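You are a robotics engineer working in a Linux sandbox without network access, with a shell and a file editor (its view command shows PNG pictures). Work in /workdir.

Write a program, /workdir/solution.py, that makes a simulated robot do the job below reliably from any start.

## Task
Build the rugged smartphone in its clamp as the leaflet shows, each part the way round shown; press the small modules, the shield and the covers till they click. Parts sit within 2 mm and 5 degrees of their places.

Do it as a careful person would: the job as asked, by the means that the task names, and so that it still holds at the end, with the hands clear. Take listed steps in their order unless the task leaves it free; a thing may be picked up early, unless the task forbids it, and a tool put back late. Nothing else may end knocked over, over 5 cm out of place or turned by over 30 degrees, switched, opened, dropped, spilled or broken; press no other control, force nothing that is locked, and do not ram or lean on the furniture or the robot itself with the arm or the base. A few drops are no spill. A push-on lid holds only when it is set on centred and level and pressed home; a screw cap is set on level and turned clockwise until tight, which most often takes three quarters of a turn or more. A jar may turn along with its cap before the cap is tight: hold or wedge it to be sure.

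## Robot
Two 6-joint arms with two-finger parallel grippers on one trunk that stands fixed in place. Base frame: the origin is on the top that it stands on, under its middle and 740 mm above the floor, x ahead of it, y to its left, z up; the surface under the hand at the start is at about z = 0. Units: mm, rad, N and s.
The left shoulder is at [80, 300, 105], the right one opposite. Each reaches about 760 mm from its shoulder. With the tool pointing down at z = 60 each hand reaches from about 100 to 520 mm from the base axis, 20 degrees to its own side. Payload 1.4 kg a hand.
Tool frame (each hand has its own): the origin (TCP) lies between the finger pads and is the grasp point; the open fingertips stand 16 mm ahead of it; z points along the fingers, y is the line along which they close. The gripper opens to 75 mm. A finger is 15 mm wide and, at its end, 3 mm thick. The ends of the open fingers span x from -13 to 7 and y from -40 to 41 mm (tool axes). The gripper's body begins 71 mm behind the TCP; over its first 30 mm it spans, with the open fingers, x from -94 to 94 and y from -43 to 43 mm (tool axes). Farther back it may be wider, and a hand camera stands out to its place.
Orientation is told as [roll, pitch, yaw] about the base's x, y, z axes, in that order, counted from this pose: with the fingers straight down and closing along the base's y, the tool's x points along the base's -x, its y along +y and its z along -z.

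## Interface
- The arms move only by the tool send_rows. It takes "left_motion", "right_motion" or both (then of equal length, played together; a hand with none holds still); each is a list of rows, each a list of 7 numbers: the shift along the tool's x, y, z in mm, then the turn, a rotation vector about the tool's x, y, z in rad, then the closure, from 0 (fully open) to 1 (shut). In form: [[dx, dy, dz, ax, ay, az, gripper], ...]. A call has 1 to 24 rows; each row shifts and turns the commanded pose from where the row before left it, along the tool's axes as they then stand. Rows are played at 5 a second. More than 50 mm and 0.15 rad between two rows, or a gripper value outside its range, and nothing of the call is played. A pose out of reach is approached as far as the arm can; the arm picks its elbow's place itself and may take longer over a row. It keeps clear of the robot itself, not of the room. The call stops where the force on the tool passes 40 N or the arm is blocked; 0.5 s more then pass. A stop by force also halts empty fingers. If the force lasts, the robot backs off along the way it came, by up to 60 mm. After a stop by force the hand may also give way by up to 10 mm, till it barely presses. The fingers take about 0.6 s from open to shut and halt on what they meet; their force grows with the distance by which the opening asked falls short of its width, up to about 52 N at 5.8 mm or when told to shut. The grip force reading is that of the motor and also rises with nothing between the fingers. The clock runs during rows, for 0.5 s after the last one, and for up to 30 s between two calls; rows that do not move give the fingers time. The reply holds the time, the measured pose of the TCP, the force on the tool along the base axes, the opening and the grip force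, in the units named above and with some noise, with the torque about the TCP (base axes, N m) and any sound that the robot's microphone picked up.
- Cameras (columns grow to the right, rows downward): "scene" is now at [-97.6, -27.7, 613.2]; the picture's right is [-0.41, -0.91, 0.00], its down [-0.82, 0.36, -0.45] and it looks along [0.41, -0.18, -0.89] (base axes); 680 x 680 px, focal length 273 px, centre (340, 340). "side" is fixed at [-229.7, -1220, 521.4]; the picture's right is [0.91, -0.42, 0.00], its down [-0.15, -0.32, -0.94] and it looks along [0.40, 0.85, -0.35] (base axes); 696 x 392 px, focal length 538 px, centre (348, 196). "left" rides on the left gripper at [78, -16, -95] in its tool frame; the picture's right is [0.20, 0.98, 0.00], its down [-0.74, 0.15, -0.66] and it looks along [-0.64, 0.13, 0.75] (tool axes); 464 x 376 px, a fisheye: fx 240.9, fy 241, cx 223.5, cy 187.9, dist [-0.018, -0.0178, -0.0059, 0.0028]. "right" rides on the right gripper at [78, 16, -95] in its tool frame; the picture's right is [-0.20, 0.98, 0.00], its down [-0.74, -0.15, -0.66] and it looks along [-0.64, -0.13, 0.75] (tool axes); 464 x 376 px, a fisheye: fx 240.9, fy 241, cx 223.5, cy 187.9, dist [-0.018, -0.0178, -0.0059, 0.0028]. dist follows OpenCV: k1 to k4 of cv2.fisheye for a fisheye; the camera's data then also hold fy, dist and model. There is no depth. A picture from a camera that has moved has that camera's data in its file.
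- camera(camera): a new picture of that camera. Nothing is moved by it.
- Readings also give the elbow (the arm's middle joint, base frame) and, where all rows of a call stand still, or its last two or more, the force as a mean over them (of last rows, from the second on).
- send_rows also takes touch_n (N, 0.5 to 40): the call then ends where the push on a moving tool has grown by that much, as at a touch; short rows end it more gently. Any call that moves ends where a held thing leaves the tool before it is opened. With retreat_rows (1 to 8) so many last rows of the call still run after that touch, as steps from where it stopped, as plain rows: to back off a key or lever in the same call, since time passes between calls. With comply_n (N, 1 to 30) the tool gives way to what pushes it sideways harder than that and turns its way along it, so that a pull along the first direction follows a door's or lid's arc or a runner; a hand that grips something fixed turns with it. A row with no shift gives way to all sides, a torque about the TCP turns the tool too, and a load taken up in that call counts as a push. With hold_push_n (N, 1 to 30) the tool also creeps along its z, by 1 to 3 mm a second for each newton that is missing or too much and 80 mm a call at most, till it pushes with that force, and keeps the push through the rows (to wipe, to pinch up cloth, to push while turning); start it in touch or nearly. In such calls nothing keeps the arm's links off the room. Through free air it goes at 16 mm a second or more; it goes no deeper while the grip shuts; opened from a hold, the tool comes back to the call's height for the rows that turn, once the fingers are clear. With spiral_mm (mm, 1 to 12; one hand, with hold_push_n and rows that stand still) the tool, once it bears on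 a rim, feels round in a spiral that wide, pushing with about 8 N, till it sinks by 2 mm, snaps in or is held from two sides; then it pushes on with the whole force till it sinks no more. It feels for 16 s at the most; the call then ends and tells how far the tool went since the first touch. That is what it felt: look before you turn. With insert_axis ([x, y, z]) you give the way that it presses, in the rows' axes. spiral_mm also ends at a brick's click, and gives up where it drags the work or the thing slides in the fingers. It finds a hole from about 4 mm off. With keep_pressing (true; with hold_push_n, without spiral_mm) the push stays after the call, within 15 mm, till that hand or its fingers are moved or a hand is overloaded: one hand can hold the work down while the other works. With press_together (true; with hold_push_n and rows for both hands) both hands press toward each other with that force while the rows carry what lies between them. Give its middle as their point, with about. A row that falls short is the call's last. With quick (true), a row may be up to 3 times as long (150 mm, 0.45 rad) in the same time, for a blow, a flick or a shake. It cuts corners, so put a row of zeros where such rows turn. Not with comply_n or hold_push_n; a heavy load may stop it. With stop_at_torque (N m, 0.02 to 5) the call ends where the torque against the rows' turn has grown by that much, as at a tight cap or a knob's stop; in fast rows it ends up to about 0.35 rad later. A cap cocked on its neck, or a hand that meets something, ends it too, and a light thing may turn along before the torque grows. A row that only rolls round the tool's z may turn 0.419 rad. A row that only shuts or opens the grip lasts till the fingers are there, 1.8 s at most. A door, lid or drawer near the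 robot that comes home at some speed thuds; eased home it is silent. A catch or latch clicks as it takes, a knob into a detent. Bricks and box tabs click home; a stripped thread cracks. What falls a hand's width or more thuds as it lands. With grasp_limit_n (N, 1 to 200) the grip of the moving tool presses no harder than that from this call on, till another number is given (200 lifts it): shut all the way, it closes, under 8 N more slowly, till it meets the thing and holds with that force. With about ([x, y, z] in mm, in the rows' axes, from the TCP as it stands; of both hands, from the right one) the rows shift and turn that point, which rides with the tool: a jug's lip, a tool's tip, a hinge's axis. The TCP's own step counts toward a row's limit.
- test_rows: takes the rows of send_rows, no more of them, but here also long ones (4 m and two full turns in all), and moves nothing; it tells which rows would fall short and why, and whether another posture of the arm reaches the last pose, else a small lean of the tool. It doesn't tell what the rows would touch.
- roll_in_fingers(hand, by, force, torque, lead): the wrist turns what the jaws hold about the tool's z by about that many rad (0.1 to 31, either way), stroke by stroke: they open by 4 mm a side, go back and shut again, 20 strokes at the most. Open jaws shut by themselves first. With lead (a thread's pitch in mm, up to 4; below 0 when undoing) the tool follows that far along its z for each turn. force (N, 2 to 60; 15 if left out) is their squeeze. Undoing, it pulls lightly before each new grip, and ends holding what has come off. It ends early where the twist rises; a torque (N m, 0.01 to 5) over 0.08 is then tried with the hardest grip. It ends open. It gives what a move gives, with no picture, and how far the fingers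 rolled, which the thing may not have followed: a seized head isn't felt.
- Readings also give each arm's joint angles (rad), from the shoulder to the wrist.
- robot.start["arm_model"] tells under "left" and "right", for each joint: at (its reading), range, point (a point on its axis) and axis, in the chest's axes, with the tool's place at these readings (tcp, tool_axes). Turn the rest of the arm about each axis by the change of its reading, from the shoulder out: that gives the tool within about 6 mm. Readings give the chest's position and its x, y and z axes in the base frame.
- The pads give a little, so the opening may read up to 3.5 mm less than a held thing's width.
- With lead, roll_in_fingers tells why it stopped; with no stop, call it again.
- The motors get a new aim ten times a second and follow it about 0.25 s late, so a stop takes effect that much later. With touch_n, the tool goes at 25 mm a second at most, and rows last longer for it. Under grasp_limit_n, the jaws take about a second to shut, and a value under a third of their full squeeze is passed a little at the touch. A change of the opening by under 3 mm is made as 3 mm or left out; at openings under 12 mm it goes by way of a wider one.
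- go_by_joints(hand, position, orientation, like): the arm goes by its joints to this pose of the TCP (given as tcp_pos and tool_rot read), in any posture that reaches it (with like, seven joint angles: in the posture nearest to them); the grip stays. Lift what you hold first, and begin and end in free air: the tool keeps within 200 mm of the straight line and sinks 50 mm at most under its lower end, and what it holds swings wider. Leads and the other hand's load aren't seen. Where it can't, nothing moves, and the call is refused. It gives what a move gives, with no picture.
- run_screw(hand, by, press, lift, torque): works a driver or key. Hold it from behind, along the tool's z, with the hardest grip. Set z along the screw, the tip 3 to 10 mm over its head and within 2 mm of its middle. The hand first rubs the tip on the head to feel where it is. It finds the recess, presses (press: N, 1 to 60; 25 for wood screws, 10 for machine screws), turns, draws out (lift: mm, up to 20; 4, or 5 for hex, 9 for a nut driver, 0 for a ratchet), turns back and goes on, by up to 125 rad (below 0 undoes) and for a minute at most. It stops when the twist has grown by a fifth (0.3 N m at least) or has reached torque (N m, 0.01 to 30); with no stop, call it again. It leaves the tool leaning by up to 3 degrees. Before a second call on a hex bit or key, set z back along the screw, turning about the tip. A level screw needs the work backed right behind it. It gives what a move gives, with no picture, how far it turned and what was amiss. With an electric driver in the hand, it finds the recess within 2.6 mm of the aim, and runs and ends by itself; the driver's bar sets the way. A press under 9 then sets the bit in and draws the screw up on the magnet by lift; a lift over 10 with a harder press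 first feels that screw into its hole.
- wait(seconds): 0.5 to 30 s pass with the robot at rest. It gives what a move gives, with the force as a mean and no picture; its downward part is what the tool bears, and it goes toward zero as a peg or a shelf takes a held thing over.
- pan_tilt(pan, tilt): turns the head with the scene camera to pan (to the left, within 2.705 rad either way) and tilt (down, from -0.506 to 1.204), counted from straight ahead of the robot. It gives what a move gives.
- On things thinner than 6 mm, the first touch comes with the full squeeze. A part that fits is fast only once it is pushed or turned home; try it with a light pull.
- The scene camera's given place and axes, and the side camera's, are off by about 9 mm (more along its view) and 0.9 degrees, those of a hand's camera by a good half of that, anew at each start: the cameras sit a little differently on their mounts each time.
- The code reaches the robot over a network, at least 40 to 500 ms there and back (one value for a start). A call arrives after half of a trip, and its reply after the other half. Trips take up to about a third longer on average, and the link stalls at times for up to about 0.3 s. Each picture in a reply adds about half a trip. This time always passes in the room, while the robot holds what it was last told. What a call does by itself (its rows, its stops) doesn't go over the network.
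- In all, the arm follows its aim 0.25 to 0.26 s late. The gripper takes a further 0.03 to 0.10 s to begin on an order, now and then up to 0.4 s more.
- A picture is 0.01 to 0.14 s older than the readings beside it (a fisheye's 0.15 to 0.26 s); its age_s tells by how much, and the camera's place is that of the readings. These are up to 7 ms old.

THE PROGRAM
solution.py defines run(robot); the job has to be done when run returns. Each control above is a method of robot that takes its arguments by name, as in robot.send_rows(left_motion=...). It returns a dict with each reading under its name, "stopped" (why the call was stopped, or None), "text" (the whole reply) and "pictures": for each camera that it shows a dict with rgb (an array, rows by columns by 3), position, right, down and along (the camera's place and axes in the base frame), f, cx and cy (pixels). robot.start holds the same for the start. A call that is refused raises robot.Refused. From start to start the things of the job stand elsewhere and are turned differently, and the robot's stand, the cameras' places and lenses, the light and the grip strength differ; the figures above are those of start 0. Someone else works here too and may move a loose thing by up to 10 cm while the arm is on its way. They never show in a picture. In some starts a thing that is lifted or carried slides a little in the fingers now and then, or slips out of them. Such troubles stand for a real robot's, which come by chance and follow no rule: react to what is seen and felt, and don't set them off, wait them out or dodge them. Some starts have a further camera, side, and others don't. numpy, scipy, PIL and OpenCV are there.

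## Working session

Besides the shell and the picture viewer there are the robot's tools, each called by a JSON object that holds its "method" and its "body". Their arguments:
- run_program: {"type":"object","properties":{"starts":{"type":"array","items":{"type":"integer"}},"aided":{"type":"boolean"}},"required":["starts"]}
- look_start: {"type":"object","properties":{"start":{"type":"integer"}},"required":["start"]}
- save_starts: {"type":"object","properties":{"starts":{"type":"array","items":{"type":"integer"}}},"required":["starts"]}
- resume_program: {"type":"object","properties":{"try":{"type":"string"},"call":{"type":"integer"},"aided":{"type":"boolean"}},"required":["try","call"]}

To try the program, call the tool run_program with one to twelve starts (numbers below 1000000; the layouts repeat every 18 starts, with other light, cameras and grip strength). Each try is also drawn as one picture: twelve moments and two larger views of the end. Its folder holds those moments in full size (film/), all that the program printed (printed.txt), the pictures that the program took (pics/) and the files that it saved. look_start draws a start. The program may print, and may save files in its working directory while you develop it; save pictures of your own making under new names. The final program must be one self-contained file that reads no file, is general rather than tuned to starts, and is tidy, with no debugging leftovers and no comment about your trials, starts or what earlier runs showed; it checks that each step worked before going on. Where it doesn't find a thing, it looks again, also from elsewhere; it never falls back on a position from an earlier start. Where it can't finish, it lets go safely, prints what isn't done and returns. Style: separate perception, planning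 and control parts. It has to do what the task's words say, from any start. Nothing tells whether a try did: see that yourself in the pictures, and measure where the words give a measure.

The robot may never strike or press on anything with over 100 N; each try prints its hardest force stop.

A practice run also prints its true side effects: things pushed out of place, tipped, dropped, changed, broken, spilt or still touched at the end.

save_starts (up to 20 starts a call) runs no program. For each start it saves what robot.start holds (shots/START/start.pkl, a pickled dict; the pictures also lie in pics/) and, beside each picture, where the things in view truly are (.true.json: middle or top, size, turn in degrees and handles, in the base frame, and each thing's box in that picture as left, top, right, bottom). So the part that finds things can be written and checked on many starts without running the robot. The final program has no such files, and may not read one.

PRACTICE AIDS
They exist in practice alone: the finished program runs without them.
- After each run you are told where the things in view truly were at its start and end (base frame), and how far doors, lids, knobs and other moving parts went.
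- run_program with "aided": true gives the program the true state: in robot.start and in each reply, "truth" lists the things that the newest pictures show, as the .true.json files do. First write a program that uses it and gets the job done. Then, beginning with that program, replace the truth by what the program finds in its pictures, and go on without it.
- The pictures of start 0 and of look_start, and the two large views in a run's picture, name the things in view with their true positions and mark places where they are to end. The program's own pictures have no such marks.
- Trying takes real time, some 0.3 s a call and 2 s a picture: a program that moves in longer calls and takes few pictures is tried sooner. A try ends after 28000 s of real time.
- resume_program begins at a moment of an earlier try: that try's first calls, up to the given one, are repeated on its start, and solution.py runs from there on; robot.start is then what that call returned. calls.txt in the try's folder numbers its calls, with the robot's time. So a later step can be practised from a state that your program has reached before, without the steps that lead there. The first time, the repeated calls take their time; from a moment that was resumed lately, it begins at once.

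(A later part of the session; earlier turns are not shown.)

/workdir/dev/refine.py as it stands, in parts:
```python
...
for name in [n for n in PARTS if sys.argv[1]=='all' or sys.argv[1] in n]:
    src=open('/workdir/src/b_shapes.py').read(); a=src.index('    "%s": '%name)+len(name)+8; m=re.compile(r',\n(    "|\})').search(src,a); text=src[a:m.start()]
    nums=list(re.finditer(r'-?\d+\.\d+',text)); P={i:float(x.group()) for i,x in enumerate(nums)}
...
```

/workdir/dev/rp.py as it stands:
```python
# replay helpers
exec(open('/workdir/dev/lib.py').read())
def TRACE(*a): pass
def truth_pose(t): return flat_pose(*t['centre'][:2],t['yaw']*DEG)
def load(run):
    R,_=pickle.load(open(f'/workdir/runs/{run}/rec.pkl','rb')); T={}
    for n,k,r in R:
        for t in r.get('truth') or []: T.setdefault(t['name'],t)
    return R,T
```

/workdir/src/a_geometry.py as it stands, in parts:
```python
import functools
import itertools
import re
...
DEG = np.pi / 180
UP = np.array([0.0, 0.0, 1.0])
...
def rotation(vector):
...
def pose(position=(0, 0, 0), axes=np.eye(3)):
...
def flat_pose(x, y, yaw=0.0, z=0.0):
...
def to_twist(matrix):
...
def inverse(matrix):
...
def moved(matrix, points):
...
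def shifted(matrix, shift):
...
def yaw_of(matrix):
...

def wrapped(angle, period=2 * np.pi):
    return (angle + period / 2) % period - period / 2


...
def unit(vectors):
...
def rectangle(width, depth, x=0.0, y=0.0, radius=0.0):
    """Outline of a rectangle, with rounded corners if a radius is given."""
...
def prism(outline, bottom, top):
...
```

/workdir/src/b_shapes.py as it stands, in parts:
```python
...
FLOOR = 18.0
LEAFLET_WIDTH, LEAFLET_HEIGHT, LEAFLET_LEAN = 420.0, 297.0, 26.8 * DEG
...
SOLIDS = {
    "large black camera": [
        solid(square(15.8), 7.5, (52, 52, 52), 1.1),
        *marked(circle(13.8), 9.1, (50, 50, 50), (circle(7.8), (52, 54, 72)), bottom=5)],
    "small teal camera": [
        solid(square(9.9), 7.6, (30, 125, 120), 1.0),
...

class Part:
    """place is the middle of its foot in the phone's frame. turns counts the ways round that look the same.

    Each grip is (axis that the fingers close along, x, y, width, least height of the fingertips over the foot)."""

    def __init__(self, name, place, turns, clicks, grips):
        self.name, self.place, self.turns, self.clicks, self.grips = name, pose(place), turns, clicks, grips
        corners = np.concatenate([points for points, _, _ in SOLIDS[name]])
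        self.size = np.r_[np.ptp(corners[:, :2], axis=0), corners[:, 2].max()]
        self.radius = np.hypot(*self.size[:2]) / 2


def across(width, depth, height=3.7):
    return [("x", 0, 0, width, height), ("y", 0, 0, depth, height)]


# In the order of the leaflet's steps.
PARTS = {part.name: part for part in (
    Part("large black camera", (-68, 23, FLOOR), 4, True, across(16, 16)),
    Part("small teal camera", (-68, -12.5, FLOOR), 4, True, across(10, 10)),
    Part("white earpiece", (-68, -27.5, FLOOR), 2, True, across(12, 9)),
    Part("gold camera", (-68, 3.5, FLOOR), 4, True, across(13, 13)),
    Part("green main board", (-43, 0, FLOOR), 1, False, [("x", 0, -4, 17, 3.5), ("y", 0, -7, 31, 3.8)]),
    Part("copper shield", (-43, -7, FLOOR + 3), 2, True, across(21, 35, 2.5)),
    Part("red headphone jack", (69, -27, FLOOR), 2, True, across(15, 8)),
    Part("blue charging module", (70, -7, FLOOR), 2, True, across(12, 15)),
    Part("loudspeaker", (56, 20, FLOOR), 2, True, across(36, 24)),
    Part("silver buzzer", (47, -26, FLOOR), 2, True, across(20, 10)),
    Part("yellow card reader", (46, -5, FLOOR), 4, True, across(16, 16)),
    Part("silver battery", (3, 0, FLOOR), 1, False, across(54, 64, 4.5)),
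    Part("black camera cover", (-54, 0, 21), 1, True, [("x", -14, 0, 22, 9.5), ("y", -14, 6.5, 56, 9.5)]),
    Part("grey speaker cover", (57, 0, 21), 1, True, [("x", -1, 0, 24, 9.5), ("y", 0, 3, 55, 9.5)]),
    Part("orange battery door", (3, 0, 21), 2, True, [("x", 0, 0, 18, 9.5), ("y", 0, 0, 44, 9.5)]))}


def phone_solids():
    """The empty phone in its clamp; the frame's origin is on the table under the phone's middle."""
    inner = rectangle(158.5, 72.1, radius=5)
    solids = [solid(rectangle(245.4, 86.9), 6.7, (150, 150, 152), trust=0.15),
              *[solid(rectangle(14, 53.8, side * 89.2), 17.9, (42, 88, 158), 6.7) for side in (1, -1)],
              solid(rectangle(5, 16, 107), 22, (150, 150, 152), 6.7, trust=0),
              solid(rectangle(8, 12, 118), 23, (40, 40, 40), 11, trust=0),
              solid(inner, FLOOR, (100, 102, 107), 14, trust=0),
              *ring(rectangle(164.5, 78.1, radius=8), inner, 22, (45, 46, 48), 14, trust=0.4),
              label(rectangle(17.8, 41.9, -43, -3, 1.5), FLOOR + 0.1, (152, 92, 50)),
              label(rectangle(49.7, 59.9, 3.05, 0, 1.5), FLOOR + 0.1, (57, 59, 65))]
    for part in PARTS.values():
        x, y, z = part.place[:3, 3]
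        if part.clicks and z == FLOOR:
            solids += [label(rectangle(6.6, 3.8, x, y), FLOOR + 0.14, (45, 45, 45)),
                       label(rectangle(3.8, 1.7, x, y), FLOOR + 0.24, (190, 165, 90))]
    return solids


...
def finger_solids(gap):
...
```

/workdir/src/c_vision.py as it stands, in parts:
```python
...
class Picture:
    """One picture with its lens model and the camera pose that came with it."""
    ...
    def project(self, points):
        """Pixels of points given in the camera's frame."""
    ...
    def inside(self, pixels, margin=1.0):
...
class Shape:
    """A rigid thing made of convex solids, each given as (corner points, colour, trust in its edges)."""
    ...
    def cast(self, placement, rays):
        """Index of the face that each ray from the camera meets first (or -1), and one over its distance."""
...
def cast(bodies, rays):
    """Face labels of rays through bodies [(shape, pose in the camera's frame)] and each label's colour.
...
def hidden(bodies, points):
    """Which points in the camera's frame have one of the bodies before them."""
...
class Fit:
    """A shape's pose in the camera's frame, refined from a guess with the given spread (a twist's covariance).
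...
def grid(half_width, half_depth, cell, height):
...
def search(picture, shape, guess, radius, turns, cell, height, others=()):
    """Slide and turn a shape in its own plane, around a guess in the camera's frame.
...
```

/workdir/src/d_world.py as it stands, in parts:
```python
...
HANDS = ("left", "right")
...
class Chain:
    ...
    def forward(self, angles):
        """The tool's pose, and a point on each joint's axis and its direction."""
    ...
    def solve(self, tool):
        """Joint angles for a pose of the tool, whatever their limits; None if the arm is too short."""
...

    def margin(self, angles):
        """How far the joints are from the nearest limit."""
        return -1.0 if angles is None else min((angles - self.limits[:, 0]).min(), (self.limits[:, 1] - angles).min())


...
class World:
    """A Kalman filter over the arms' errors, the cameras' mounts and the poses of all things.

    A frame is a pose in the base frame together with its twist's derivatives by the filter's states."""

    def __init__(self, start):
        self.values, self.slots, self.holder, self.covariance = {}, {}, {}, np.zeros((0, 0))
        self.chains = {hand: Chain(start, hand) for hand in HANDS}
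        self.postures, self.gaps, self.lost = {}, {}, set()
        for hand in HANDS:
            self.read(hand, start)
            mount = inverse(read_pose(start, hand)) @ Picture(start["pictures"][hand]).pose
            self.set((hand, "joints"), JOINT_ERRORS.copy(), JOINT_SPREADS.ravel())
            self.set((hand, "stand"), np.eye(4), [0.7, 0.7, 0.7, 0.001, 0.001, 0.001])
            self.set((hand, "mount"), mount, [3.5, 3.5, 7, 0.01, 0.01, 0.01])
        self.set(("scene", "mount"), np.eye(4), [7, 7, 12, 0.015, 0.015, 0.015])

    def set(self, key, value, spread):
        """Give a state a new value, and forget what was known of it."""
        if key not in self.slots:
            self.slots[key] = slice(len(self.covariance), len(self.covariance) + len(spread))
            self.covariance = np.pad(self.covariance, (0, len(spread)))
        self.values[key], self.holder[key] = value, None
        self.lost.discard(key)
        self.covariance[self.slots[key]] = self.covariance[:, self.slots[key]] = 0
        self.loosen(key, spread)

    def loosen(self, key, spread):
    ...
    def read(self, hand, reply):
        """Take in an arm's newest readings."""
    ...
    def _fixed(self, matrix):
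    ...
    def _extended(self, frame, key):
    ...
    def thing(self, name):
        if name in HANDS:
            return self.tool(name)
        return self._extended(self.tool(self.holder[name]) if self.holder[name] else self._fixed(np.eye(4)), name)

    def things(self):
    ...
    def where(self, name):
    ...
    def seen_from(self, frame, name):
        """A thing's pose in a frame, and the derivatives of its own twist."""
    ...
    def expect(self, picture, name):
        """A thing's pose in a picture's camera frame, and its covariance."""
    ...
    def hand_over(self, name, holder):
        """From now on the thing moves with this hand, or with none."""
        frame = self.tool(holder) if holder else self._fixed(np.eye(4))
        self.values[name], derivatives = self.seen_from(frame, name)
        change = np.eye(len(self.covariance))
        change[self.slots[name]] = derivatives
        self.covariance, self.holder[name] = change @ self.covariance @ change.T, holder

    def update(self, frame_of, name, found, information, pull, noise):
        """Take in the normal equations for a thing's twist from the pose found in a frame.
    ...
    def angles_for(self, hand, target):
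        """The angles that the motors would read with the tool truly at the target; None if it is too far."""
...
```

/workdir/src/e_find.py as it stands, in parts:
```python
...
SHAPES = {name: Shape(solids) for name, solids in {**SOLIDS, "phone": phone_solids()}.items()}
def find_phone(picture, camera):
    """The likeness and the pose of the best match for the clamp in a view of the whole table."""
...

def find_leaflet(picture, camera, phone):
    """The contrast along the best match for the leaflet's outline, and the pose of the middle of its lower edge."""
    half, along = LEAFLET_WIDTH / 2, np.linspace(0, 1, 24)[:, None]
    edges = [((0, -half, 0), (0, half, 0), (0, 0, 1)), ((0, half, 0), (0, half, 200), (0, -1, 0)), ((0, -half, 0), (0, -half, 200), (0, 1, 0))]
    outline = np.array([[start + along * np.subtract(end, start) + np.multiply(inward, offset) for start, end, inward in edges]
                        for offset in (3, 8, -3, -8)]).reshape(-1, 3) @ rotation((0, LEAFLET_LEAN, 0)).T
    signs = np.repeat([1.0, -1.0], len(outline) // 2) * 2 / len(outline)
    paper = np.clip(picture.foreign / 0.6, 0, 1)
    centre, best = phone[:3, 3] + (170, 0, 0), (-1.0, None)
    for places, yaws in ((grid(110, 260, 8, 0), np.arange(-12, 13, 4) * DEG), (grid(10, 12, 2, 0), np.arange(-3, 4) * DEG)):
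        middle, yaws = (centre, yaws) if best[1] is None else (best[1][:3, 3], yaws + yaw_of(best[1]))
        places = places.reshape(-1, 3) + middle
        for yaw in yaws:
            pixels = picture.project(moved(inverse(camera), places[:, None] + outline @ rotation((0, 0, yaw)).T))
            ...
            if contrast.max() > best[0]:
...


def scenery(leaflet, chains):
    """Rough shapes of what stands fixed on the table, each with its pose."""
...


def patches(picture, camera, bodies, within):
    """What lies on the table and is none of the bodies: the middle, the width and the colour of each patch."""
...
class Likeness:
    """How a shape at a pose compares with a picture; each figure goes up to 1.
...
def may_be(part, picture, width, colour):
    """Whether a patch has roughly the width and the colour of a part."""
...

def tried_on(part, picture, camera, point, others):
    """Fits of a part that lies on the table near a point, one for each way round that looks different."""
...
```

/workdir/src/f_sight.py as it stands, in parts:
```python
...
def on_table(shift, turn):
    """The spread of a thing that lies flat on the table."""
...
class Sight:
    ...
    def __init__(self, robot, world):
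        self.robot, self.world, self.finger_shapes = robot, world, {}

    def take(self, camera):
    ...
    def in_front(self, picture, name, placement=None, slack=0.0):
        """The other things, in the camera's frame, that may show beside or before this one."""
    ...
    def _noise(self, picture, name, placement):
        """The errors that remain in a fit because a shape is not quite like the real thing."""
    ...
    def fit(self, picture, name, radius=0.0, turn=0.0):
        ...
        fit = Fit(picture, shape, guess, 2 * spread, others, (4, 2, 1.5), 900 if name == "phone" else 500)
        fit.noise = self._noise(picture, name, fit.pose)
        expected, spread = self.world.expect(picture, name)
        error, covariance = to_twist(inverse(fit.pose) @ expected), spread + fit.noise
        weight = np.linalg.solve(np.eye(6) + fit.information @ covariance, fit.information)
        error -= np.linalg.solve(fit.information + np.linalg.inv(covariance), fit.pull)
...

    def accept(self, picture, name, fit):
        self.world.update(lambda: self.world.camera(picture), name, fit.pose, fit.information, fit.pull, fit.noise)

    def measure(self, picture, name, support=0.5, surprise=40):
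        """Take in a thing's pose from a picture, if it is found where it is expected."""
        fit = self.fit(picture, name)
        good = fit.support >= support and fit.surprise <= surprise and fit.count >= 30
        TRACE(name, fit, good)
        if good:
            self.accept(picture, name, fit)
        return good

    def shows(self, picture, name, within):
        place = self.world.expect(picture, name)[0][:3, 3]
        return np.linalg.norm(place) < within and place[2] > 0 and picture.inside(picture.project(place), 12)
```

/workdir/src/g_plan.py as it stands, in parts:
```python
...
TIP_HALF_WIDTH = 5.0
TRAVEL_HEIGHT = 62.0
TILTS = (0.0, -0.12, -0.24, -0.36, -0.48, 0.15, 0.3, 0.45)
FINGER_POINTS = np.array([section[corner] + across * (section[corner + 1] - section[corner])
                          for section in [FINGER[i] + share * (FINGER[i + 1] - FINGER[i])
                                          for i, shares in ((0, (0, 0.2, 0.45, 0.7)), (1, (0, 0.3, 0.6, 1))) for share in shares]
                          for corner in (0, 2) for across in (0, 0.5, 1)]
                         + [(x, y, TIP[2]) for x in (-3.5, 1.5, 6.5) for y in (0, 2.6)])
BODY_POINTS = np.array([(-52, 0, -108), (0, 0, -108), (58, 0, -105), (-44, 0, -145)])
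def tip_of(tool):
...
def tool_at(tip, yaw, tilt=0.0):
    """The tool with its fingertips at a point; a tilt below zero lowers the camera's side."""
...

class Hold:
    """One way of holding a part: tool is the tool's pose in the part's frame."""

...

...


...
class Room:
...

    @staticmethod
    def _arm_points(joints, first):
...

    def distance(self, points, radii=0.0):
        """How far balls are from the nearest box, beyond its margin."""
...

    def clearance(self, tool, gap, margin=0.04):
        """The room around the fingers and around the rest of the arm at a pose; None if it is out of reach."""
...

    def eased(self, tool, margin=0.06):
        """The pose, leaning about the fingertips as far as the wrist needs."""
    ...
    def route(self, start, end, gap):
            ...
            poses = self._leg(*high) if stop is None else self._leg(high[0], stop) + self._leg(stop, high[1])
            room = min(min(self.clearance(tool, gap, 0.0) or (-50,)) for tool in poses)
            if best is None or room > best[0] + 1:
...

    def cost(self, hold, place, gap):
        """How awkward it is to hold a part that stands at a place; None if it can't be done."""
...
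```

```bash
cd /workdir && python - <<'E'
p='/workdir/src/d_world.py'; s=open(p).read()
s=s.replace('''    A frame is a pose in the base frame together with its twist's derivatives by the filter's states."""''','''    A frame is a pose in the base frame together with its twist's derivatives by the filter's states.
    A thing's holder is the hand or the phone that it moves with, or None for the table."""''')
s=s.replace("self.postures, self.gaps, self.lost = {}, {}, set()","self.postures, self.gaps, self.lost, self.seated, self.sounds, self.leaflet = {}, {}, set(), set(), [], None")
s=s.replace('''    def set(self, key, value, spread):''','''    def set(self, key, value, spread, holder=None):''').replace("self.values[key], self.holder[key] = value, None","self.values[key], self.holder[key] = value, holder")
s=s.replace('''        return self._extended(self.tool(self.holder[name]) if self.holder[name] else self._fixed(np.eye(4)), name)''','''        return self._fixed(np.eye(4)) if name is None else self._extended(self.thing(self.holder[name]), name)''')
s=s.replace('''        """From now on the thing moves with this hand, or with none."""
        frame = self.tool(holder) if holder else self._fixed(np.eye(4))
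        self.values[name], derivatives = self.seen_from(frame, name)''','''        self.values[name], derivatives = self.seen_from(self.thing(holder), name)''')
open(p,'w').write(s)

p='/workdir/src/a_geometry.py'; s=open(p).read()
s=s.replace('''def wrapped(''','''def levelled(matrix):
    return flat_pose(matrix[0, 3], matrix[1, 3], yaw_of(matrix), matrix[2, 3])


def apart(first, second):
    """The distance and the angle between two poses."""
    twist = to_twist(inverse(first) @ second)
    return np.linalg.norm(twist[:3]), np.linalg.norm(twist[3:])


def wrapped(''')
open(p,'w').write(s)

p='/workdir/src/b_shapes.py'; s=open(p).read()
a=s.index("class Part:"); b=s.index("def phone_solids")
s=s[:a]+'''class Part:
    """place is the middle of its foot in the phone's frame. turns counts the ways round that look the same.

    Each grip is (axis that the fingers close along, x, y, width, height of the fingertips over the foot).
    depth is how far the part sinks between what surrounds its place; squeeze is the grip's force."""

    def __init__(self, name, place, turns, grips, kind="module", depth=2.0, squeeze=35):
        self.name, self.turns, self.grips, self.depth, self.squeeze = name, turns, grips, depth, squeeze
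        self.clicks, self.module = kind != "loose", kind == "module"
        self.places = [pose(place) @ flat_pose(0, 0, turn * 2 * np.pi / turns) for turn in range(turns)]
        self.corners = np.concatenate([points for points, _, _ in SOLIDS[name]])
        self.size = np.r_[np.ptp(self.corners[:, :2], axis=0), self.corners[:, 2].max()]
        self.radius = np.hypot(*self.size[:2]) / 2

    def misfit(self, in_phone):
        """How far the part is from its place: its corners sideways, its middle upward, and its lean."""
        error = min((inverse(place) @ in_phone for place in self.places), key=lambda each: abs(yaw_of(each)))
        foot = prism(rectangle(*self.size[:2]), 0, 0)
        return np.abs(moved(error, foot) - foot)[:, :2].max(), error[2, 3], np.arccos(min(error[2, 2], 1.0))


def across(width, depth, height=3.2):
    return [("x", 0, 0, width, height), ("y", 0, 0, depth, height)]


# In the order of the leaflet's steps.
PARTS = {part.name: part for part in (
    Part("large black camera", (-68, 23, FLOOR), 4, across(16, 16)),
    Part("small teal camera", (-68, -12.5, FLOOR), 4, across(10, 10)),
    Part("white earpiece", (-68, -27.5, FLOOR), 2, across(12, 9)),
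    Part("gold camera", (-68, 3.5, FLOOR), 4, across(13, 13)),
    Part("green main board", (-43, 0, FLOOR), 1, [("x", 0, -4, 17, 3.8), ("y", 0, -7, 31, 4.2)], "loose"),
    Part("copper shield", (-43, -7, FLOOR + 3), 2, across(21, 35, 2.2), "cover", depth=4.2),
    Part("red headphone jack", (69, -27, FLOOR), 2, across(15, 8)),
    Part("blue charging module", (70, -7, FLOOR), 2, across(12, 15)),
    Part("loudspeaker", (56, 20, FLOOR), 2, across(36, 24, 3.7)),
    Part("silver buzzer", (47, -26, FLOOR), 2, across(20, 10)),
    Part("yellow card reader", (46, -5, FLOOR), 4, across(16, 16)),
    Part("silver battery", (3, 0, FLOOR), 1, across(54, 64, 4.5), "loose", squeeze=22),
    Part("black camera cover", (-54, 0, 21), 1, [("x", -14, 0, 22, 9.8), ("y", -14, 6.5, 56, 9.8)], "cover"),
    Part("grey speaker cover", (57, 0, 21), 1, [("x", -1, 0, 24, 9.8), ("y", 0, 3, 55, 9.8)], "cover"),
    Part("orange battery door", (3, 0, 21), 2, [("x", 0, 0, 18, 9.6), ("y", 0, 0, 44, 9.6)], "cover", depth=7.5))}


'''+s[b:]
s=s.replace('''        x, y, z = part.place[:3, 3]
        if part.clicks and z == FLOOR:''','''        x, y, _ = part.places[0][:3, 3]
        if part.module:''')
open(p,'w').write(s)

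p='/workdir/src/e_find.py'; s=open(p).read()
a=s.index("def find_leaflet"); b=s.index("def scenery")
s=s[:a]+'''def find_leaflet(views, phone):
    """The pose of the middle of the leaflet's lower edge, from pictures with their camera poses."""
    half, along = LEAFLET_WIDTH / 2, np.linspace(0, 1, 30)[:, None]
    edges = [((0, -half, 0), (0, half, 0), (0, 0, 1)), ((0, half, 0), (0, half, 160), (0, -1, 0)), ((0, -half, 0), (0, -half, 160), (0, 1, 0))]
    outline = np.array([[start + along * np.subtract(end, start) + np.multiply(inward, offset) for start, end, inward in edges]
                        for offset in (2, 7, -2, -7)]).reshape(2, -1, 3) @ rotation((0, LEAFLET_LEAN, 0)).T
    best = flat_pose(*phone[:2, 3] + (170, 0))
    for shifts, turns in ((grid(110, 260, 10, 0), np.arange(-12, 13, 4)), (grid(12, 16, 2, 0), np.arange(-3, 4))):
        places, found = shifts.reshape(-1, 3) + best[:3, 3], []
        for yaw in yaw_of(best) + turns * DEG:
            contrast = np.zeros(len(places))
            for picture, camera in views:
                pixels = picture.project(moved(inverse(camera), places[:, None, None] + outline @ rotation((0, 0, yaw)).T))
                paper = [np.minimum(cv2.remap(picture.foreign, np.float32(pixels[:, side]), None, cv2.INTER_LINEAR), 0.5) for side in (0, 1)]
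                contrast += ((paper[0] - paper[1]) * picture.inside(pixels).all(1)).sum(1)
            found.append((contrast.max(), flat_pose(*places[contrast.argmax(), :2], yaw)))
        best = max(found, key=lambda item: item[0])[1]
    return best


'''+s[b:]
a=s.index("def tried_on")
s=s[:a]+'''def fits_near(part, picture, guess, radius, others, lean=0.01):
    """Fits of a part at any turn near a guess, each with its likeness; the best first."""
    shape, period = SHAPES[part.name], 2 * np.pi / part.turns
    cell = max(0.8 * np.linalg.norm(guess[:3, 3]) / picture.focal[0], part.radius / 20)
    count = int(period / min(1.8 * cell / part.radius, 0.26)) + 1
    turns = wrapped(np.arange(count) * period / count, period)
    best, fits = search(picture, shape, guess, radius + 3 * cell, turns, cell, part.size[2] / 2, others)[0][1], []
    for turn in (0, np.pi) if part.turns == 1 else (0,):
        fit = Fit(picture, shape, best @ flat_pose(0, 0, turn), [2 * cell, 2 * cell, 1 + 20 * lean, lean, lean, 0.15], others, limit=300)
        fit.likeness = Likeness(picture, shape, fit.pose, others)
        fit.score = fit.support * fit.likeness.colours * np.sqrt(fit.likeness.filled)
        fits.append(fit)
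    return sorted(fits, key=lambda each: -each.score)
'''
open(p,'w').write(s)

p='/workdir/src/f_sight.py'; s=open(p).read()
s=s.replace("self.robot, self.world, self.finger_shapes = robot, world, {}","self.robot, self.world, self.finger_shapes, self.scenery = robot, world, {}, []")
s=s.replace('''        fit.noise = self._noise(picture, name, fit.pose)
        expected, spread = self.world.expect(picture, name)
        error, covariance = to_twist(inverse(fit.pose) @ expected), spread + fit.noise
''','''        expected, spread = self.world.expect(picture, name)
        error, covariance = to_twist(inverse(fit.pose) @ expected), spread + self._noise(picture, name, fit.pose)
''')
a=s.index("    def accept(")
s=s[:a]+'''    def accept(self, picture, name, fit):
        self.world.update(lambda: self.world.camera(picture), name, fit.pose, fit.information, fit.pull,
                          self._noise(picture, name, fit.pose))

    def measure(self, picture, name, support=0.5):
        """Take in a thing's pose from a picture, if it is found where it is expected."""
        fit = self.fit(picture, name)
        good = fit.support >= support and fit.surprise <= 40 and fit.count >= 25
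        TRACE(name, fit, good)
        if good:
            self.accept(picture, name, fit)
        return good

    def shows(self, picture, name, within):
        place = self.world.expect(picture, name)[0][:3, 3]
        return np.linalg.norm(place) < within and place[2] > 0 and picture.inside(picture.project(place), 12)

    def likeness(self, picture, name):
        return Likeness(picture, SHAPES[name], self.world.expect(picture, name)[0], self.in_front(picture, name))

    def _lay(self, picture, name, fit):
        """Start afresh with a part that was found lying on the table."""
        place = self.world.camera(picture)[0] @ fit.pose
        self.world.set(name, flat_pose(*place[:2, 3], yaw_of(place)), on_table(30, 0.3))
        self.accept(picture, name, fit)

    def _track(self, picture, name):
        """Measure a part that nothing should have moved; one that has gone from the table counts as lost."""
        expected = self.likeness(picture, name)
        if expected.shown < 0.5:
            return False
        if self.measure(picture, name, 0.58):
            return True
        if self.world.holder[name] is None and expected.shown > 0.9 and expected.filled < 0.35:
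            NOTE("lost", name)
            self.world.lost.add(name)
        return False

    def _follow(self, picture, name):
        """Measure a part in the hand or on the phone, which may have slid."""
        for spread in ([1.5, 1.5, 1.5, 0.08, 0.08, 0.08], [2.5, 2.5, 2.5, 0.2, 0.2, 0.2], None):
            if self.measure(picture, name, 0.55):
                return True
            if spread:
                self.world.loosen(name, spread)
        return False

    def _inspect(self, picture, name):
        """Measure a part on the table anew, whichever way round it lies."""
        part, (guess, spread) = PARTS[name], self.world.expect(picture, name)
        radius = 5 + 3 * np.sqrt(spread[0, 0] + spread[1, 1])
        fits = fits_near(part, picture, guess, radius, self.in_front(picture, name, guess, radius))
        fit = fits[0]
        NOTE("inspect", name, [(each.score, each.support, each.likeness.clean, each.likeness.shown) for each in fits], apart(fit.pose, guess))
        if fit.score < 0.12 or fit.support < 0.6 or fit.likeness.clean < 0.75:
            self.world.lost.add(name)
            return False
        if apart(fit.pose, guess)[1] > 0.2 or not self.measure(picture, name, 0.58):
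            self._lay(picture, name, fit)
        return True

    def _discover(self, picture, seen):
        """Find parts in the patches on the table that nothing known explains."""
        world, camera = self.world, self.world.camera(picture)[0]
        names = [name for name in world.things() if name in seen or name == "phone" or world.holder[name]] + [picture.camera]
        bodies = [(self.shape(name), inverse(camera) @ world.where(name)) for name in names]
        bodies += [(shape, inverse(camera) @ place) for shape, place in self.scenery]
        for point, width, colour in patches(picture, camera, bodies, 400):
            if point[0] < 0 or cast(bodies, unit(moved(inverse(camera), point[None])))[0].any():
                continue
            found = []
            for name, part in PARTS.items():
                if name not in seen and not world.holder.get(name) and may_be(part, picture, width, colour):
                    fit = fits_near(part, picture, inverse(camera) @ flat_pose(*point[:2]), 0.6 * part.radius, bodies)[0]
                    found.append((fit.score * fit.likeness.clean ** 2, name, fit))
            score, name, fit = max(found, key=lambda item: item[0], default=(0, None, None))
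            if score > (0.25 if name in world.things() else 0.15) and fit.support > 0.58 and (
                    fit.likeness.clean > 0.86 and fit.likeness.shown > 0.85 and fit.likeness.free > 0.55):
                NOTE("found", name, score, (camera @ fit.pose)[:2, 3], name in world.things())
                self._lay(picture, name, fit)
                seen.add(name)
                bodies.append((SHAPES[name], fit.pose))

    def look(self, hand, focus=None, anew=False):
        """Take a picture with a hand's camera and measure all that it shows; gives the names of those things.

        focus is the part at work; with anew, nothing but its rough place is taken for granted."""
        world, picture, seen = self.world, self.take(hand), set()
        NOTE("look", hand, focus)
        if self.shows(picture, "phone", 330) and self.measure(picture, "phone", 0.4):
            seen.add("phone")
        self.measure(picture, hand, 0.3)
        if focus:
            if world.holder[focus]:
                found = self._follow(picture, focus)
            else:
                found = not anew and self.measure(picture, focus) or self._inspect(picture, focus)
            seen |= {focus} if found else set()
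        for name in world.things():
            if name in PARTS and name != focus and self.shows(picture, name, 230 if world.holder[name] else 380):
                seen |= {name} if self._track(picture, name) else set()
        if self.scenery:
            self._discover(picture, seen)
        self.picture = picture
        return seen
'''
open(p,'w').write(s)

p='/workdir/src/g_plan.py'; s=open(p).read()
a=s.index("class Hold:"); b=s.index("    @staticmethod")
s=s[:a]+'''def parked(hand):
    side = 1 if hand == "left" else -1
    return tool_at((266, side * 441, 120), side * 0.6)


class Hold:
    """One way of holding a part: tool is the tool's pose in the part's frame."""

    def __init__(self, hand, grip, quarter, tilt):
        self.hand, self.tilt, self.side = hand, tilt, (hand, grip[0], quarter)
        _, x, y, self.width, self.height = grip
        self.tool = tool_at((x, y, self.height + TIP_HALF_WIDTH * abs(np.sin(tilt))), quarter * np.pi / 2, tilt)


def holds_of(grips):
    return [Hold(hand, grip, quarter, tilt) for hand in HANDS for grip in grips
            for quarter in ((1, 3) if grip[0] == "x" else (0, 2)) for tilt in TILTS]


class Room:
    """Everything that a hand has to keep clear of while the other is parked, as boxes with margins."""

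    def __init__(self, world, hand, without=None):
        self.world, self.hand, self.chain = world, hand, world.chains[hand]
        boxes = [(pose((0, 0, 400)), (22, 22, 400), 12), (pose(), (45, 45, 25), 4)]
        if world.leaflet is not None:
            phone, sheet = world.where("phone"), world.leaflet @ pose(axes=rotation((0, LEAFLET_LEAN, 0)))
            boxes += [(sheet @ pose((90, 0, LEAFLET_HEIGHT / 2 - 20)), (90, LEAFLET_WIDTH / 2 + 3, LEAFLET_HEIGHT / 2 + 20), 7),
                      (world.leaflet @ pose((96, 0, 0)), (96, LEAFLET_WIDTH / 2, 5), 4),
                      (phone, (123, 43.5, 7), 1.5), (phone @ pose((114, 0, 0)), (10, 9, 23), 2)]
            boxes += [(phone @ pose((side * 89, 0, 0)), (7, 27, 18), 0.5) for side in (1, -1)]
            boxes += [(phone @ pose((side * 80.75, 0, 0)), (1.5, 39, 22), 0) for side in (1, -1)]
            boxes += [(phone @ pose((0, side * 37.55, 0)), (82, 1.5, 22), 0) for side in (1, -1)]
        for name in world.things():
            if name in PARTS and name != without and world.holder[name] not in HANDS:
                place = world.where(name)
                boxes += [(place @ pose((points.min(0) + points.max(0)) / 2), np.ptp(points, axis=0) / 2, 0 if world.holder[name] else 2)
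                          for points, _, _ in SOLIDS[name] if np.ptp(points[:, 2]) > 0.5]
        for arm, chain in world.chains.items():
            foot = pose(chain.points[0] * (1, 1, 0))
            boxes += [(foot, (38, 100, 8), 4), (foot, (36, 36, 145), 3)]
            if arm != hand:
                tool, joints, _ = chain.forward(chain.solve(parked(arm)))
                boxes += [(pose(centre), (42, 42, 42), 15)
                          for centre in np.vstack([self._arm_points(joints, 1), moved(tool, BODY_POINTS), tool[:3, 3]])]
        self.frames = np.array([inverse(box[0])[:3] for box in boxes])
        self.halves, self.margins = np.array([box[1] for box in boxes]), np.array([box[2] for box in boxes])

'''+s[b:]
a=s.index("    def clearance("); b=s.index("    def eased(")
s=s[:a]+'''    def around_fingers(self, tool, gap):
        finger = FINGER_POINTS + (0, gap / 2, 0)
        return self.distance(moved(tool, np.vstack([finger, finger * (1, -1, 1)]))).min()

    def around_arm(self, tool, margin=0.04):
        """The room around the gripper's body and the arm; below zero also if the pose is out of reach."""
        angles = self.world.angles_for(self.hand, tool)
        if self.chain.margin(angles) < margin:
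            return -50.0
        joints = self.chain.forward(angles)[1]
        balls = np.vstack([moved(tool, BODY_POINTS), self._arm_points(joints, 2)[1:]])
        upper_arm = joints[1] + np.linspace(0, 0.6, 4)[:, None] * (joints[2] - joints[1])
        own = np.linalg.norm(balls[:4, None] - upper_arm, axis=2).min() - 80
        return min(self.distance(balls, 42).min(), own, balls[:, 2].min() - 50)

'''+s[b:]
s=s.replace("room = min(min(self.clearance(tool, gap, 0.0) or (-50,)) for tool in poses)","room = min(min(self.around_arm(tool, 0.0), self.around_fingers(tool, gap)) for tool in poses)")
a=s.index("    def cost(")
s=s[:a]+'''    def cost(self, tool, gap, slack=0.0):
        """How awkward it is to work at a pose; infinite if it can't be done."""
        arm = self.around_arm(tool, 0.07 - 0.015 * slack)
        fingers = self.around_fingers(tool, gap) if arm > -2 * slack else -np.inf
        if fingers < -slack or self.around_arm(self.eased(shifted(tool, UP * (TRAVEL_HEIGHT - tip_of(tool)[2])))) < -2 * slack:
            return np.inf
        angles, tilt = self.world.angles_for(self.hand, tool), np.arccos(min(-tool[2, 2], 1.0))
        return (3 * tilt ** 2 + 0.3 * tilt + 2 * max(0.15 - self.chain.margin(angles), 0) + 0.25 * max(2.5 - fingers, 0)
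                + 0.02 * max(10 - arm, 0) + 2.5 * max(1.1 - self.chain.bend(angles), 0) ** 2)


class Move:
    """A hold, and where the part goes with it: a place in the phone's frame, or a spot on the table."""

    def __init__(self, part, hold, place=None, spot=None):
        self.part, self.hold, self.place, self.spot = part, hold, place, spot


class Planner:
    """Chooses holds, spots on the table and points of view."""

    def __init__(self, world):
        self.world, self.setbacks, self.views = world, collections.Counter(), []
        self.cells = grid(330, 840, 30, 0).reshape(-1, 3) + (330, 0, 0)
        reach = np.min([np.hypot(*(self.cells - chain.points[0])[:, :2].T) for chain in world.chains.values()], 0)
        self.cells = self.cells[(reach > 70) & (reach < 600)]

    def _rooms(self, part):
        return {hand: Room(self.world, hand, part.name) for hand in HANDS}

    def _takings(self, part, rooms, holds):
        """The costs of the holds with which a part can be taken from where it lies."""
        lying, play = levelled(self.world.where(part.name)), 2 if self.world.holder[part.name] else PICK_PLAY
        for slack in (0.0, 1.5):
            costs = {hold: rooms[hold.hand].cost(lying @ hold.tool, hold.width + play, slack) for hold in holds}
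            costs = {hold: cost + 0.4 * self.setbacks[part.name, hold.side] for hold, cost in costs.items() if cost < np.inf}
            if costs:
                break
        return costs

    def _seatings(self, part, rooms, holds):
        """For each hold with which a part can go into the phone, the cost and the place."""
        phone, found = self.world.where("phone"), {}
        for slack in (0.0, 1.0):
            for hold, place in itertools.product(holds, part.places):
                cost = 1.5 * rooms[hold.hand].cost(phone @ place @ hold.tool, hold.width, slack)
                if cost < found.get(hold, (np.inf,))[0]:
                    found[hold] = cost, place
            if found:
                break
        return {hold: (cost + 0.4 * self.setbacks[part.name, hold.side], place) for hold, (cost, place) in found.items()}

    @staticmethod
    def _best_few(costs):
        best = {}
        for hold in sorted(costs, key=costs.get):
            best.setdefault(hold.side, hold)
        return {hold: costs[hold] for hold in list(best.values())[:4]}

    def _detour(self, part, rooms, takings, seatings):
        """The cost of the best way by a free spot on the table, the hold that takes the part there, and the spot."""
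        takings, seatings = self._best_few(takings), self._best_few(seatings)
        spots = grid(170, 480, 30, 0).reshape(-1, 3) + (290, 0, 0)
        spots = spots[rooms["left"].distance(spots + 4 * UP) > part.radius + 14]
        effort = sum(np.linalg.norm(spots - self.world.where(name)[:3, 3], axis=1) for name in (part.name, "phone")) / 1500
        for hand in {next(iter(holds)).hand for holds in (takings, seatings) if holds}:
            effort += np.maximum(np.abs(np.hypot(*(spots - self.world.chains[hand].points[0])[:, :2].T) - 290) - 50, 0) / 200
        best = np.inf, None, None
        for rank, index in enumerate(np.argsort(effort)[:60]):
            for yaw in np.arange(12) * np.pi / 6:
                spot = flat_pose(*spots[index, :2], yaw)
                there, hold = min(((cost + rooms[hold.hand].cost(spot @ hold.tool, hold.width + 2 * PICK_PLAY), hold)
                                   for hold, cost in takings.items()), key=lambda item: item[0])
                if there < best[0]:
                    there += min((cost + rooms[each.hand].cost(spot @ each.tool, each.width + 2 * PICK_PLAY)
                                  for each, cost in seatings.items()), default=0)
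                    best = min(best, (there, hold, spot), key=lambda item: item[0])
            if best[0] < min(takings.values()) + min(seatings.values(), default=0) + 0.2 + 0.05 * rank:
                break
        return best

    def next_move(self, part):
        """The next move toward a part's place; None if there is none."""
        rooms, holds = self._rooms(part), holds_of(part.grips)
        takings, seatings = self._takings(part, rooms, holds), self._seatings(part, rooms, holds)
        if not takings:
            return self._clearing(part)
        direct = {hold: takings[hold] + seatings[hold][0] for hold in takings if hold in seatings}
        hold, seating_costs = min(direct, key=direct.get, default=None), {hold: cost for hold, (cost, _) in seatings.items()}
        toll = 0.7 * (1 + self.setbacks[part.name, "detour"])
        if seatings and direct.get(hold, np.inf) > min(takings.values()) + min(seating_costs.values()) + toll:
            cost, carrying, spot = self._detour(part, rooms, takings, seating_costs)
            NOTE("detour", cost, direct.get(hold))
            if cost + toll < direct.get(hold, np.inf):
                return Move(part, carrying, spot=spot)
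        NOTE("direct", direct.get(hold))
        return hold and Move(part, hold, place=seatings[hold][1])

    def _clearing(self, part):
        """A move that takes a neighbour out of the way of a part."""
        world = self.world
        gaps = {other: apart(world.where(other.name), world.where(part.name))[0] - other.radius - part.radius
                for other in PARTS.values() if other is not part and other.name in world.things() and not world.holder[other.name]}
        for other in sorted(gaps, key=gaps.get):
            rooms = self._rooms(other)
            takings = self._takings(other, rooms, holds_of(other.grips)) if gaps[other] < 25 else None
            _, hold, spot = self._detour(other, rooms, takings, {}) if takings else (0, None, None)
            if hold:
                return Move(other, hold, spot=spot)
        return None

    def spot_for(self, part, hold):
        """A free spot for a part that is in the hand; None if there is none."""
        rooms = self._rooms(part)
        seatings = {each: cost for each, (cost, _) in self._seatings(part, rooms, holds_of(part.grips)).items()}
        return self._detour(part, rooms, {hold: 0.0}, seatings)[2]

    def pressing(self, part, working):
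        """The hold with which shut fingertips press on a part's top; None if there is none."""
        _, x, y, _, _ = part.grips[0]
        rooms, lying = self._rooms(part), levelled(self.world.where(part.name))
        costs = {hold: rooms[hold.hand].cost(lying @ hold.tool, 0, 0.5) + 0.5 * (hold.hand != working)
                 + 0.1 * apart(lying @ hold.tool, self.world.where(hold.hand))[1] + 0.3 * self.setbacks[part.name, "press", hold.side]
                 for hold in holds_of([(axis, x, y, 0, part.size[2]) for axis in "xy"])}
        hold = min(costs, key=costs.get)
        return hold if costs[hold] < np.inf else None

    def phone_views(self, hand):
        """Poses from which a hand's camera sees the phone from several sides."""
        phone, foot = self.world.where("phone")[:3, 3] * (1, 1, 0), self.world.chains[hand].points[0] * (1, 1, 0)
        for turn, ahead, height, tilt in ((0, 20, 105, 0), (0.9, 6, 75, 0), (-0.9, 6, 75, 0), (0, 0, 60, -0.3)):
            yaw = np.arctan2(*(phone - foot)[1::-1]) + turn
            span = phone + ahead * np.array([np.cos(yaw), np.sin(yaw), 0]) - foot
            yield tool_at(foot + unit(span) * min(np.linalg.norm(span), 480) + height * UP, yaw, tilt)

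    def prepare_views(self, lenses, scenery):
        """Work out which cells of the table the cameras show from the poses that the hands can take."""
        for hand in HANDS:
            room, mount, lens = Room(self.world, hand), self.world.values[hand, "mount"], lenses[hand]
            foot, fingers = room.chain.points[0] * (1, 1, 0), (Shape(finger_solids(0)), inverse(mount))
            for radius, heading, turn in itertools.product((190, 280, 370, 440), np.arange(-100, 101, 25) * DEG, (0, -1.1, 1.1, -1.9, 1.9)):
                tool = room.eased(tool_at(foot + (radius * np.cos(heading), radius * np.sin(heading), 110), heading + turn))
                if min(room.around_arm(tool), room.around_fingers(tool, 0)) > 8:
                    camera = inverse(tool @ mount)
                    cells = moved(camera, self.cells)
                    shown = lens.inside(lens.project(cells), 30) & (np.linalg.norm(cells, axis=1) < 350)
                    shown &= ~hidden([fingers] + [(shape, camera @ place) for shape, place in scenery], cells)
                    self.views.append((hand, tool, shown))

    def search_views(self, centre, spread, working):
        """Hands and poses that show the table around a point; each place comes up again from elsewhere."""
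        interest, views = np.exp(-np.hypot(*(self.cells - centre)[:, :2].T) / spread) + 0.002, list(self.views)
        while views:
            tips = {hand: tip_of(self.world.where(hand)) for hand in HANDS}
            worth = [interest[shown].sum() * (1 if hand == working else 0.5) / (600 + np.linalg.norm(tip_of(tool) - tips[hand]))
                     for hand, tool, shown in views]
            working, tool, shown = views.pop(int(np.argmax(worth)))
            interest[shown] *= 0.08
            yield working, tool
'''
s=s.replace("TRAVEL_HEIGHT = 62.0","TRAVEL_HEIGHT = 62.0\nPICK_PLAY = 6.0")
open(p,'w').write(s)
p='/workdir/src/a_geometry.py'; s=open(p).read(); s=s.replace("import functools\n","import collections\nimport functools\n"); open(p,'w').write(s)
p='/workdir/src/d_world.py'; s=open(p).read()
s=s.replace('''    def margin(self, angles):''','''    def bend(self, angles):
        """How far the elbow is from straight."""
        return angles[2] - self.rest[2] - np.angle(self.links[1] / self.links[0])

    def margin(self, angles):''')
open(p,'w').write(s)
E
cat > dev/t7.py <<'E'
exec(open('/workdir/dev/rp.py').read()); import json
def NOTE(*a): pass
def world_of(s):
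    st=pickle.load(open(f'/workdir/shots/{s}/start.pkl','rb')); T={}
    for f in glob.glob(f'/workdir/shots/{s}/pics/*.true.json'):
        for t in json.load(open(f))['things']: T[t['name']]=t
    if glob.glob(f'/workdir/runs/014_start{s+18}'): T=load(f'014_start{s+18}')[1]
    w=World(st); L=T['leaflet']; w.leaflet=flat_pose(*L['centre'][:2],(L['yaw']+90)*DEG)@pose((-96,0,0)); sp=Picture(st['pictures']['scene']); P=find_phone(sp,sp.pose)[1]
    w.set('phone',shifted(P,(w.leaflet-find_leaflet([(sp,sp.pose)],P))[:3,3]),on_table(12,0.04))
    for n,t in T.items():
        if n in PARTS: w.set(n,truth_pose(t),on_table(1,.01))
    return w,T
if __name__=='__main__':
  for s in map(int,sys.argv[1:]) if sys.argv[1:] else range(18):
    w,T=world_of(s); pl=Planner(w); o=''; t0=time.time()
    for n,p in PARTS.items():
        x=''
        for k in range(4):
            if n not in T: x='?'; break
            m=pl.next_move(p)
            if not m: x+='NONE'; break
            if m.spot is None: x+='%s%d'%(m.hold.hand[0],round(m.hold.tilt*10)); break
            x+=m.hold.hand[0]+('>' if m.part is p else '!'); w.set(m.part.name,m.spot,on_table(1,.01)); pl.setbacks[n,'detour']+=1
        o+='%-6s'%x; w.set(n,p.places[0],on_table(1,.01),'phone')
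    print('%2d'%s,w.where('phone')[:2,3].round(),o,'%.0fs'%(time.time()-t0))
E
OMP_NUM_THREADS=1 python dev/t7.py
```

```text
 0 [ 277. -103.] r0    r0    r-1   r0    r0    l0    r0    r0    r0    r0    r0    r-1   r0    r0    r0     2s
 1 [274.   2.] l0    l0    l-5   l0    l0    l0    l0    r0    r0    r0    r0    l0    r0    r0    r0     2s
 2 [374.  51.] l0    l0    l0    l-1   l0    l0    l-1   r0    l-1   l0    r-1   l0    l0    r-1   r>l0   2s
 3 [379.  43.] l0    l0    r>l0  l0    l0    l0    l-1   l-2   r-1   r-1   l0    l0    r>l0  r-1   r>l0   2s
 4 [375. -46.] l-1   l0    l0    l-2   l-1   l-1   l>r0  r0    r0    r0    r0    l>r0  r-1   r0    r0     2s
 5 [324. 100.] l0    l0    l0    l0    l0    l0    l0    r>l0  r-1   l0    r-1   l0    r>l0  l0    l0     2s
 6 [325.   1.] l-1   l0    l0    l0    l0    r-1   l-1   r0    l-4   l-1   r0    l0    r-1   r0    r0     2s
 7 [ 326. -196.] r0    r0    r0    l>r0  r0    r0    r>r0  r0    r0    r0    r0    l>r0  r0    r0    r0     2s
 8 [322. -49.] l0    l0    l0    r-1   r0    l-5   l>r0  r0    r0    r0    r0    l-1   r-1   r0    r0     3s
 9 [371. -98.] l>r-1 r-1   r0    l-2   r0    r0    r0    r0    r0    r0    r0    r0    r0    r0    r0     2s
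10 [374. 151.] l0    l0    l0    l0    l0    l0    l0    l0    r>l0  l0    l-2   l0    r>l0  r>l0  r>l0   2s
11 [358.  56.] l0    l0    NONE  l0    l0    l0    r0    r-1   r-1   NONE  l-1   l0    l0    r-1   r>l0   2s
12 [358. -44.] l0    r-1   l0    l0    l-1   r0    r0    l>r0  r0    r2    r0    r2    r-1   r0    r-1    2s
13 [324.  -0.] l-5   l0    l-1   l0    l0    l0    r0    r0    r0    r-1   r0    l0    r-1   r0    r0     2s
14 [322.  48.] l0    l0    l0    l0    l0    l0    l0    l0    r0    l0    r0    l2    r>l0  r0    r-1    2s
15 [371.  51.] l0    l0    l0    l0    l0    l0    r0    l-1   r-1   r0    l-1   l0    r>l0  r-1   r>l0   2s
16 [374. -48.] l-1   ?     r-1   l-1   l-1   l-1   l>r0  r-5   r2    r0    r0    r0    r-1   r0    r0     2s
17 [374.  50.] l0    r>l0  l-2   l0    l0    l0    r0    l-1   r-1   r-1   r-1   l0    r>l0  r-1   r>l0   2s
```

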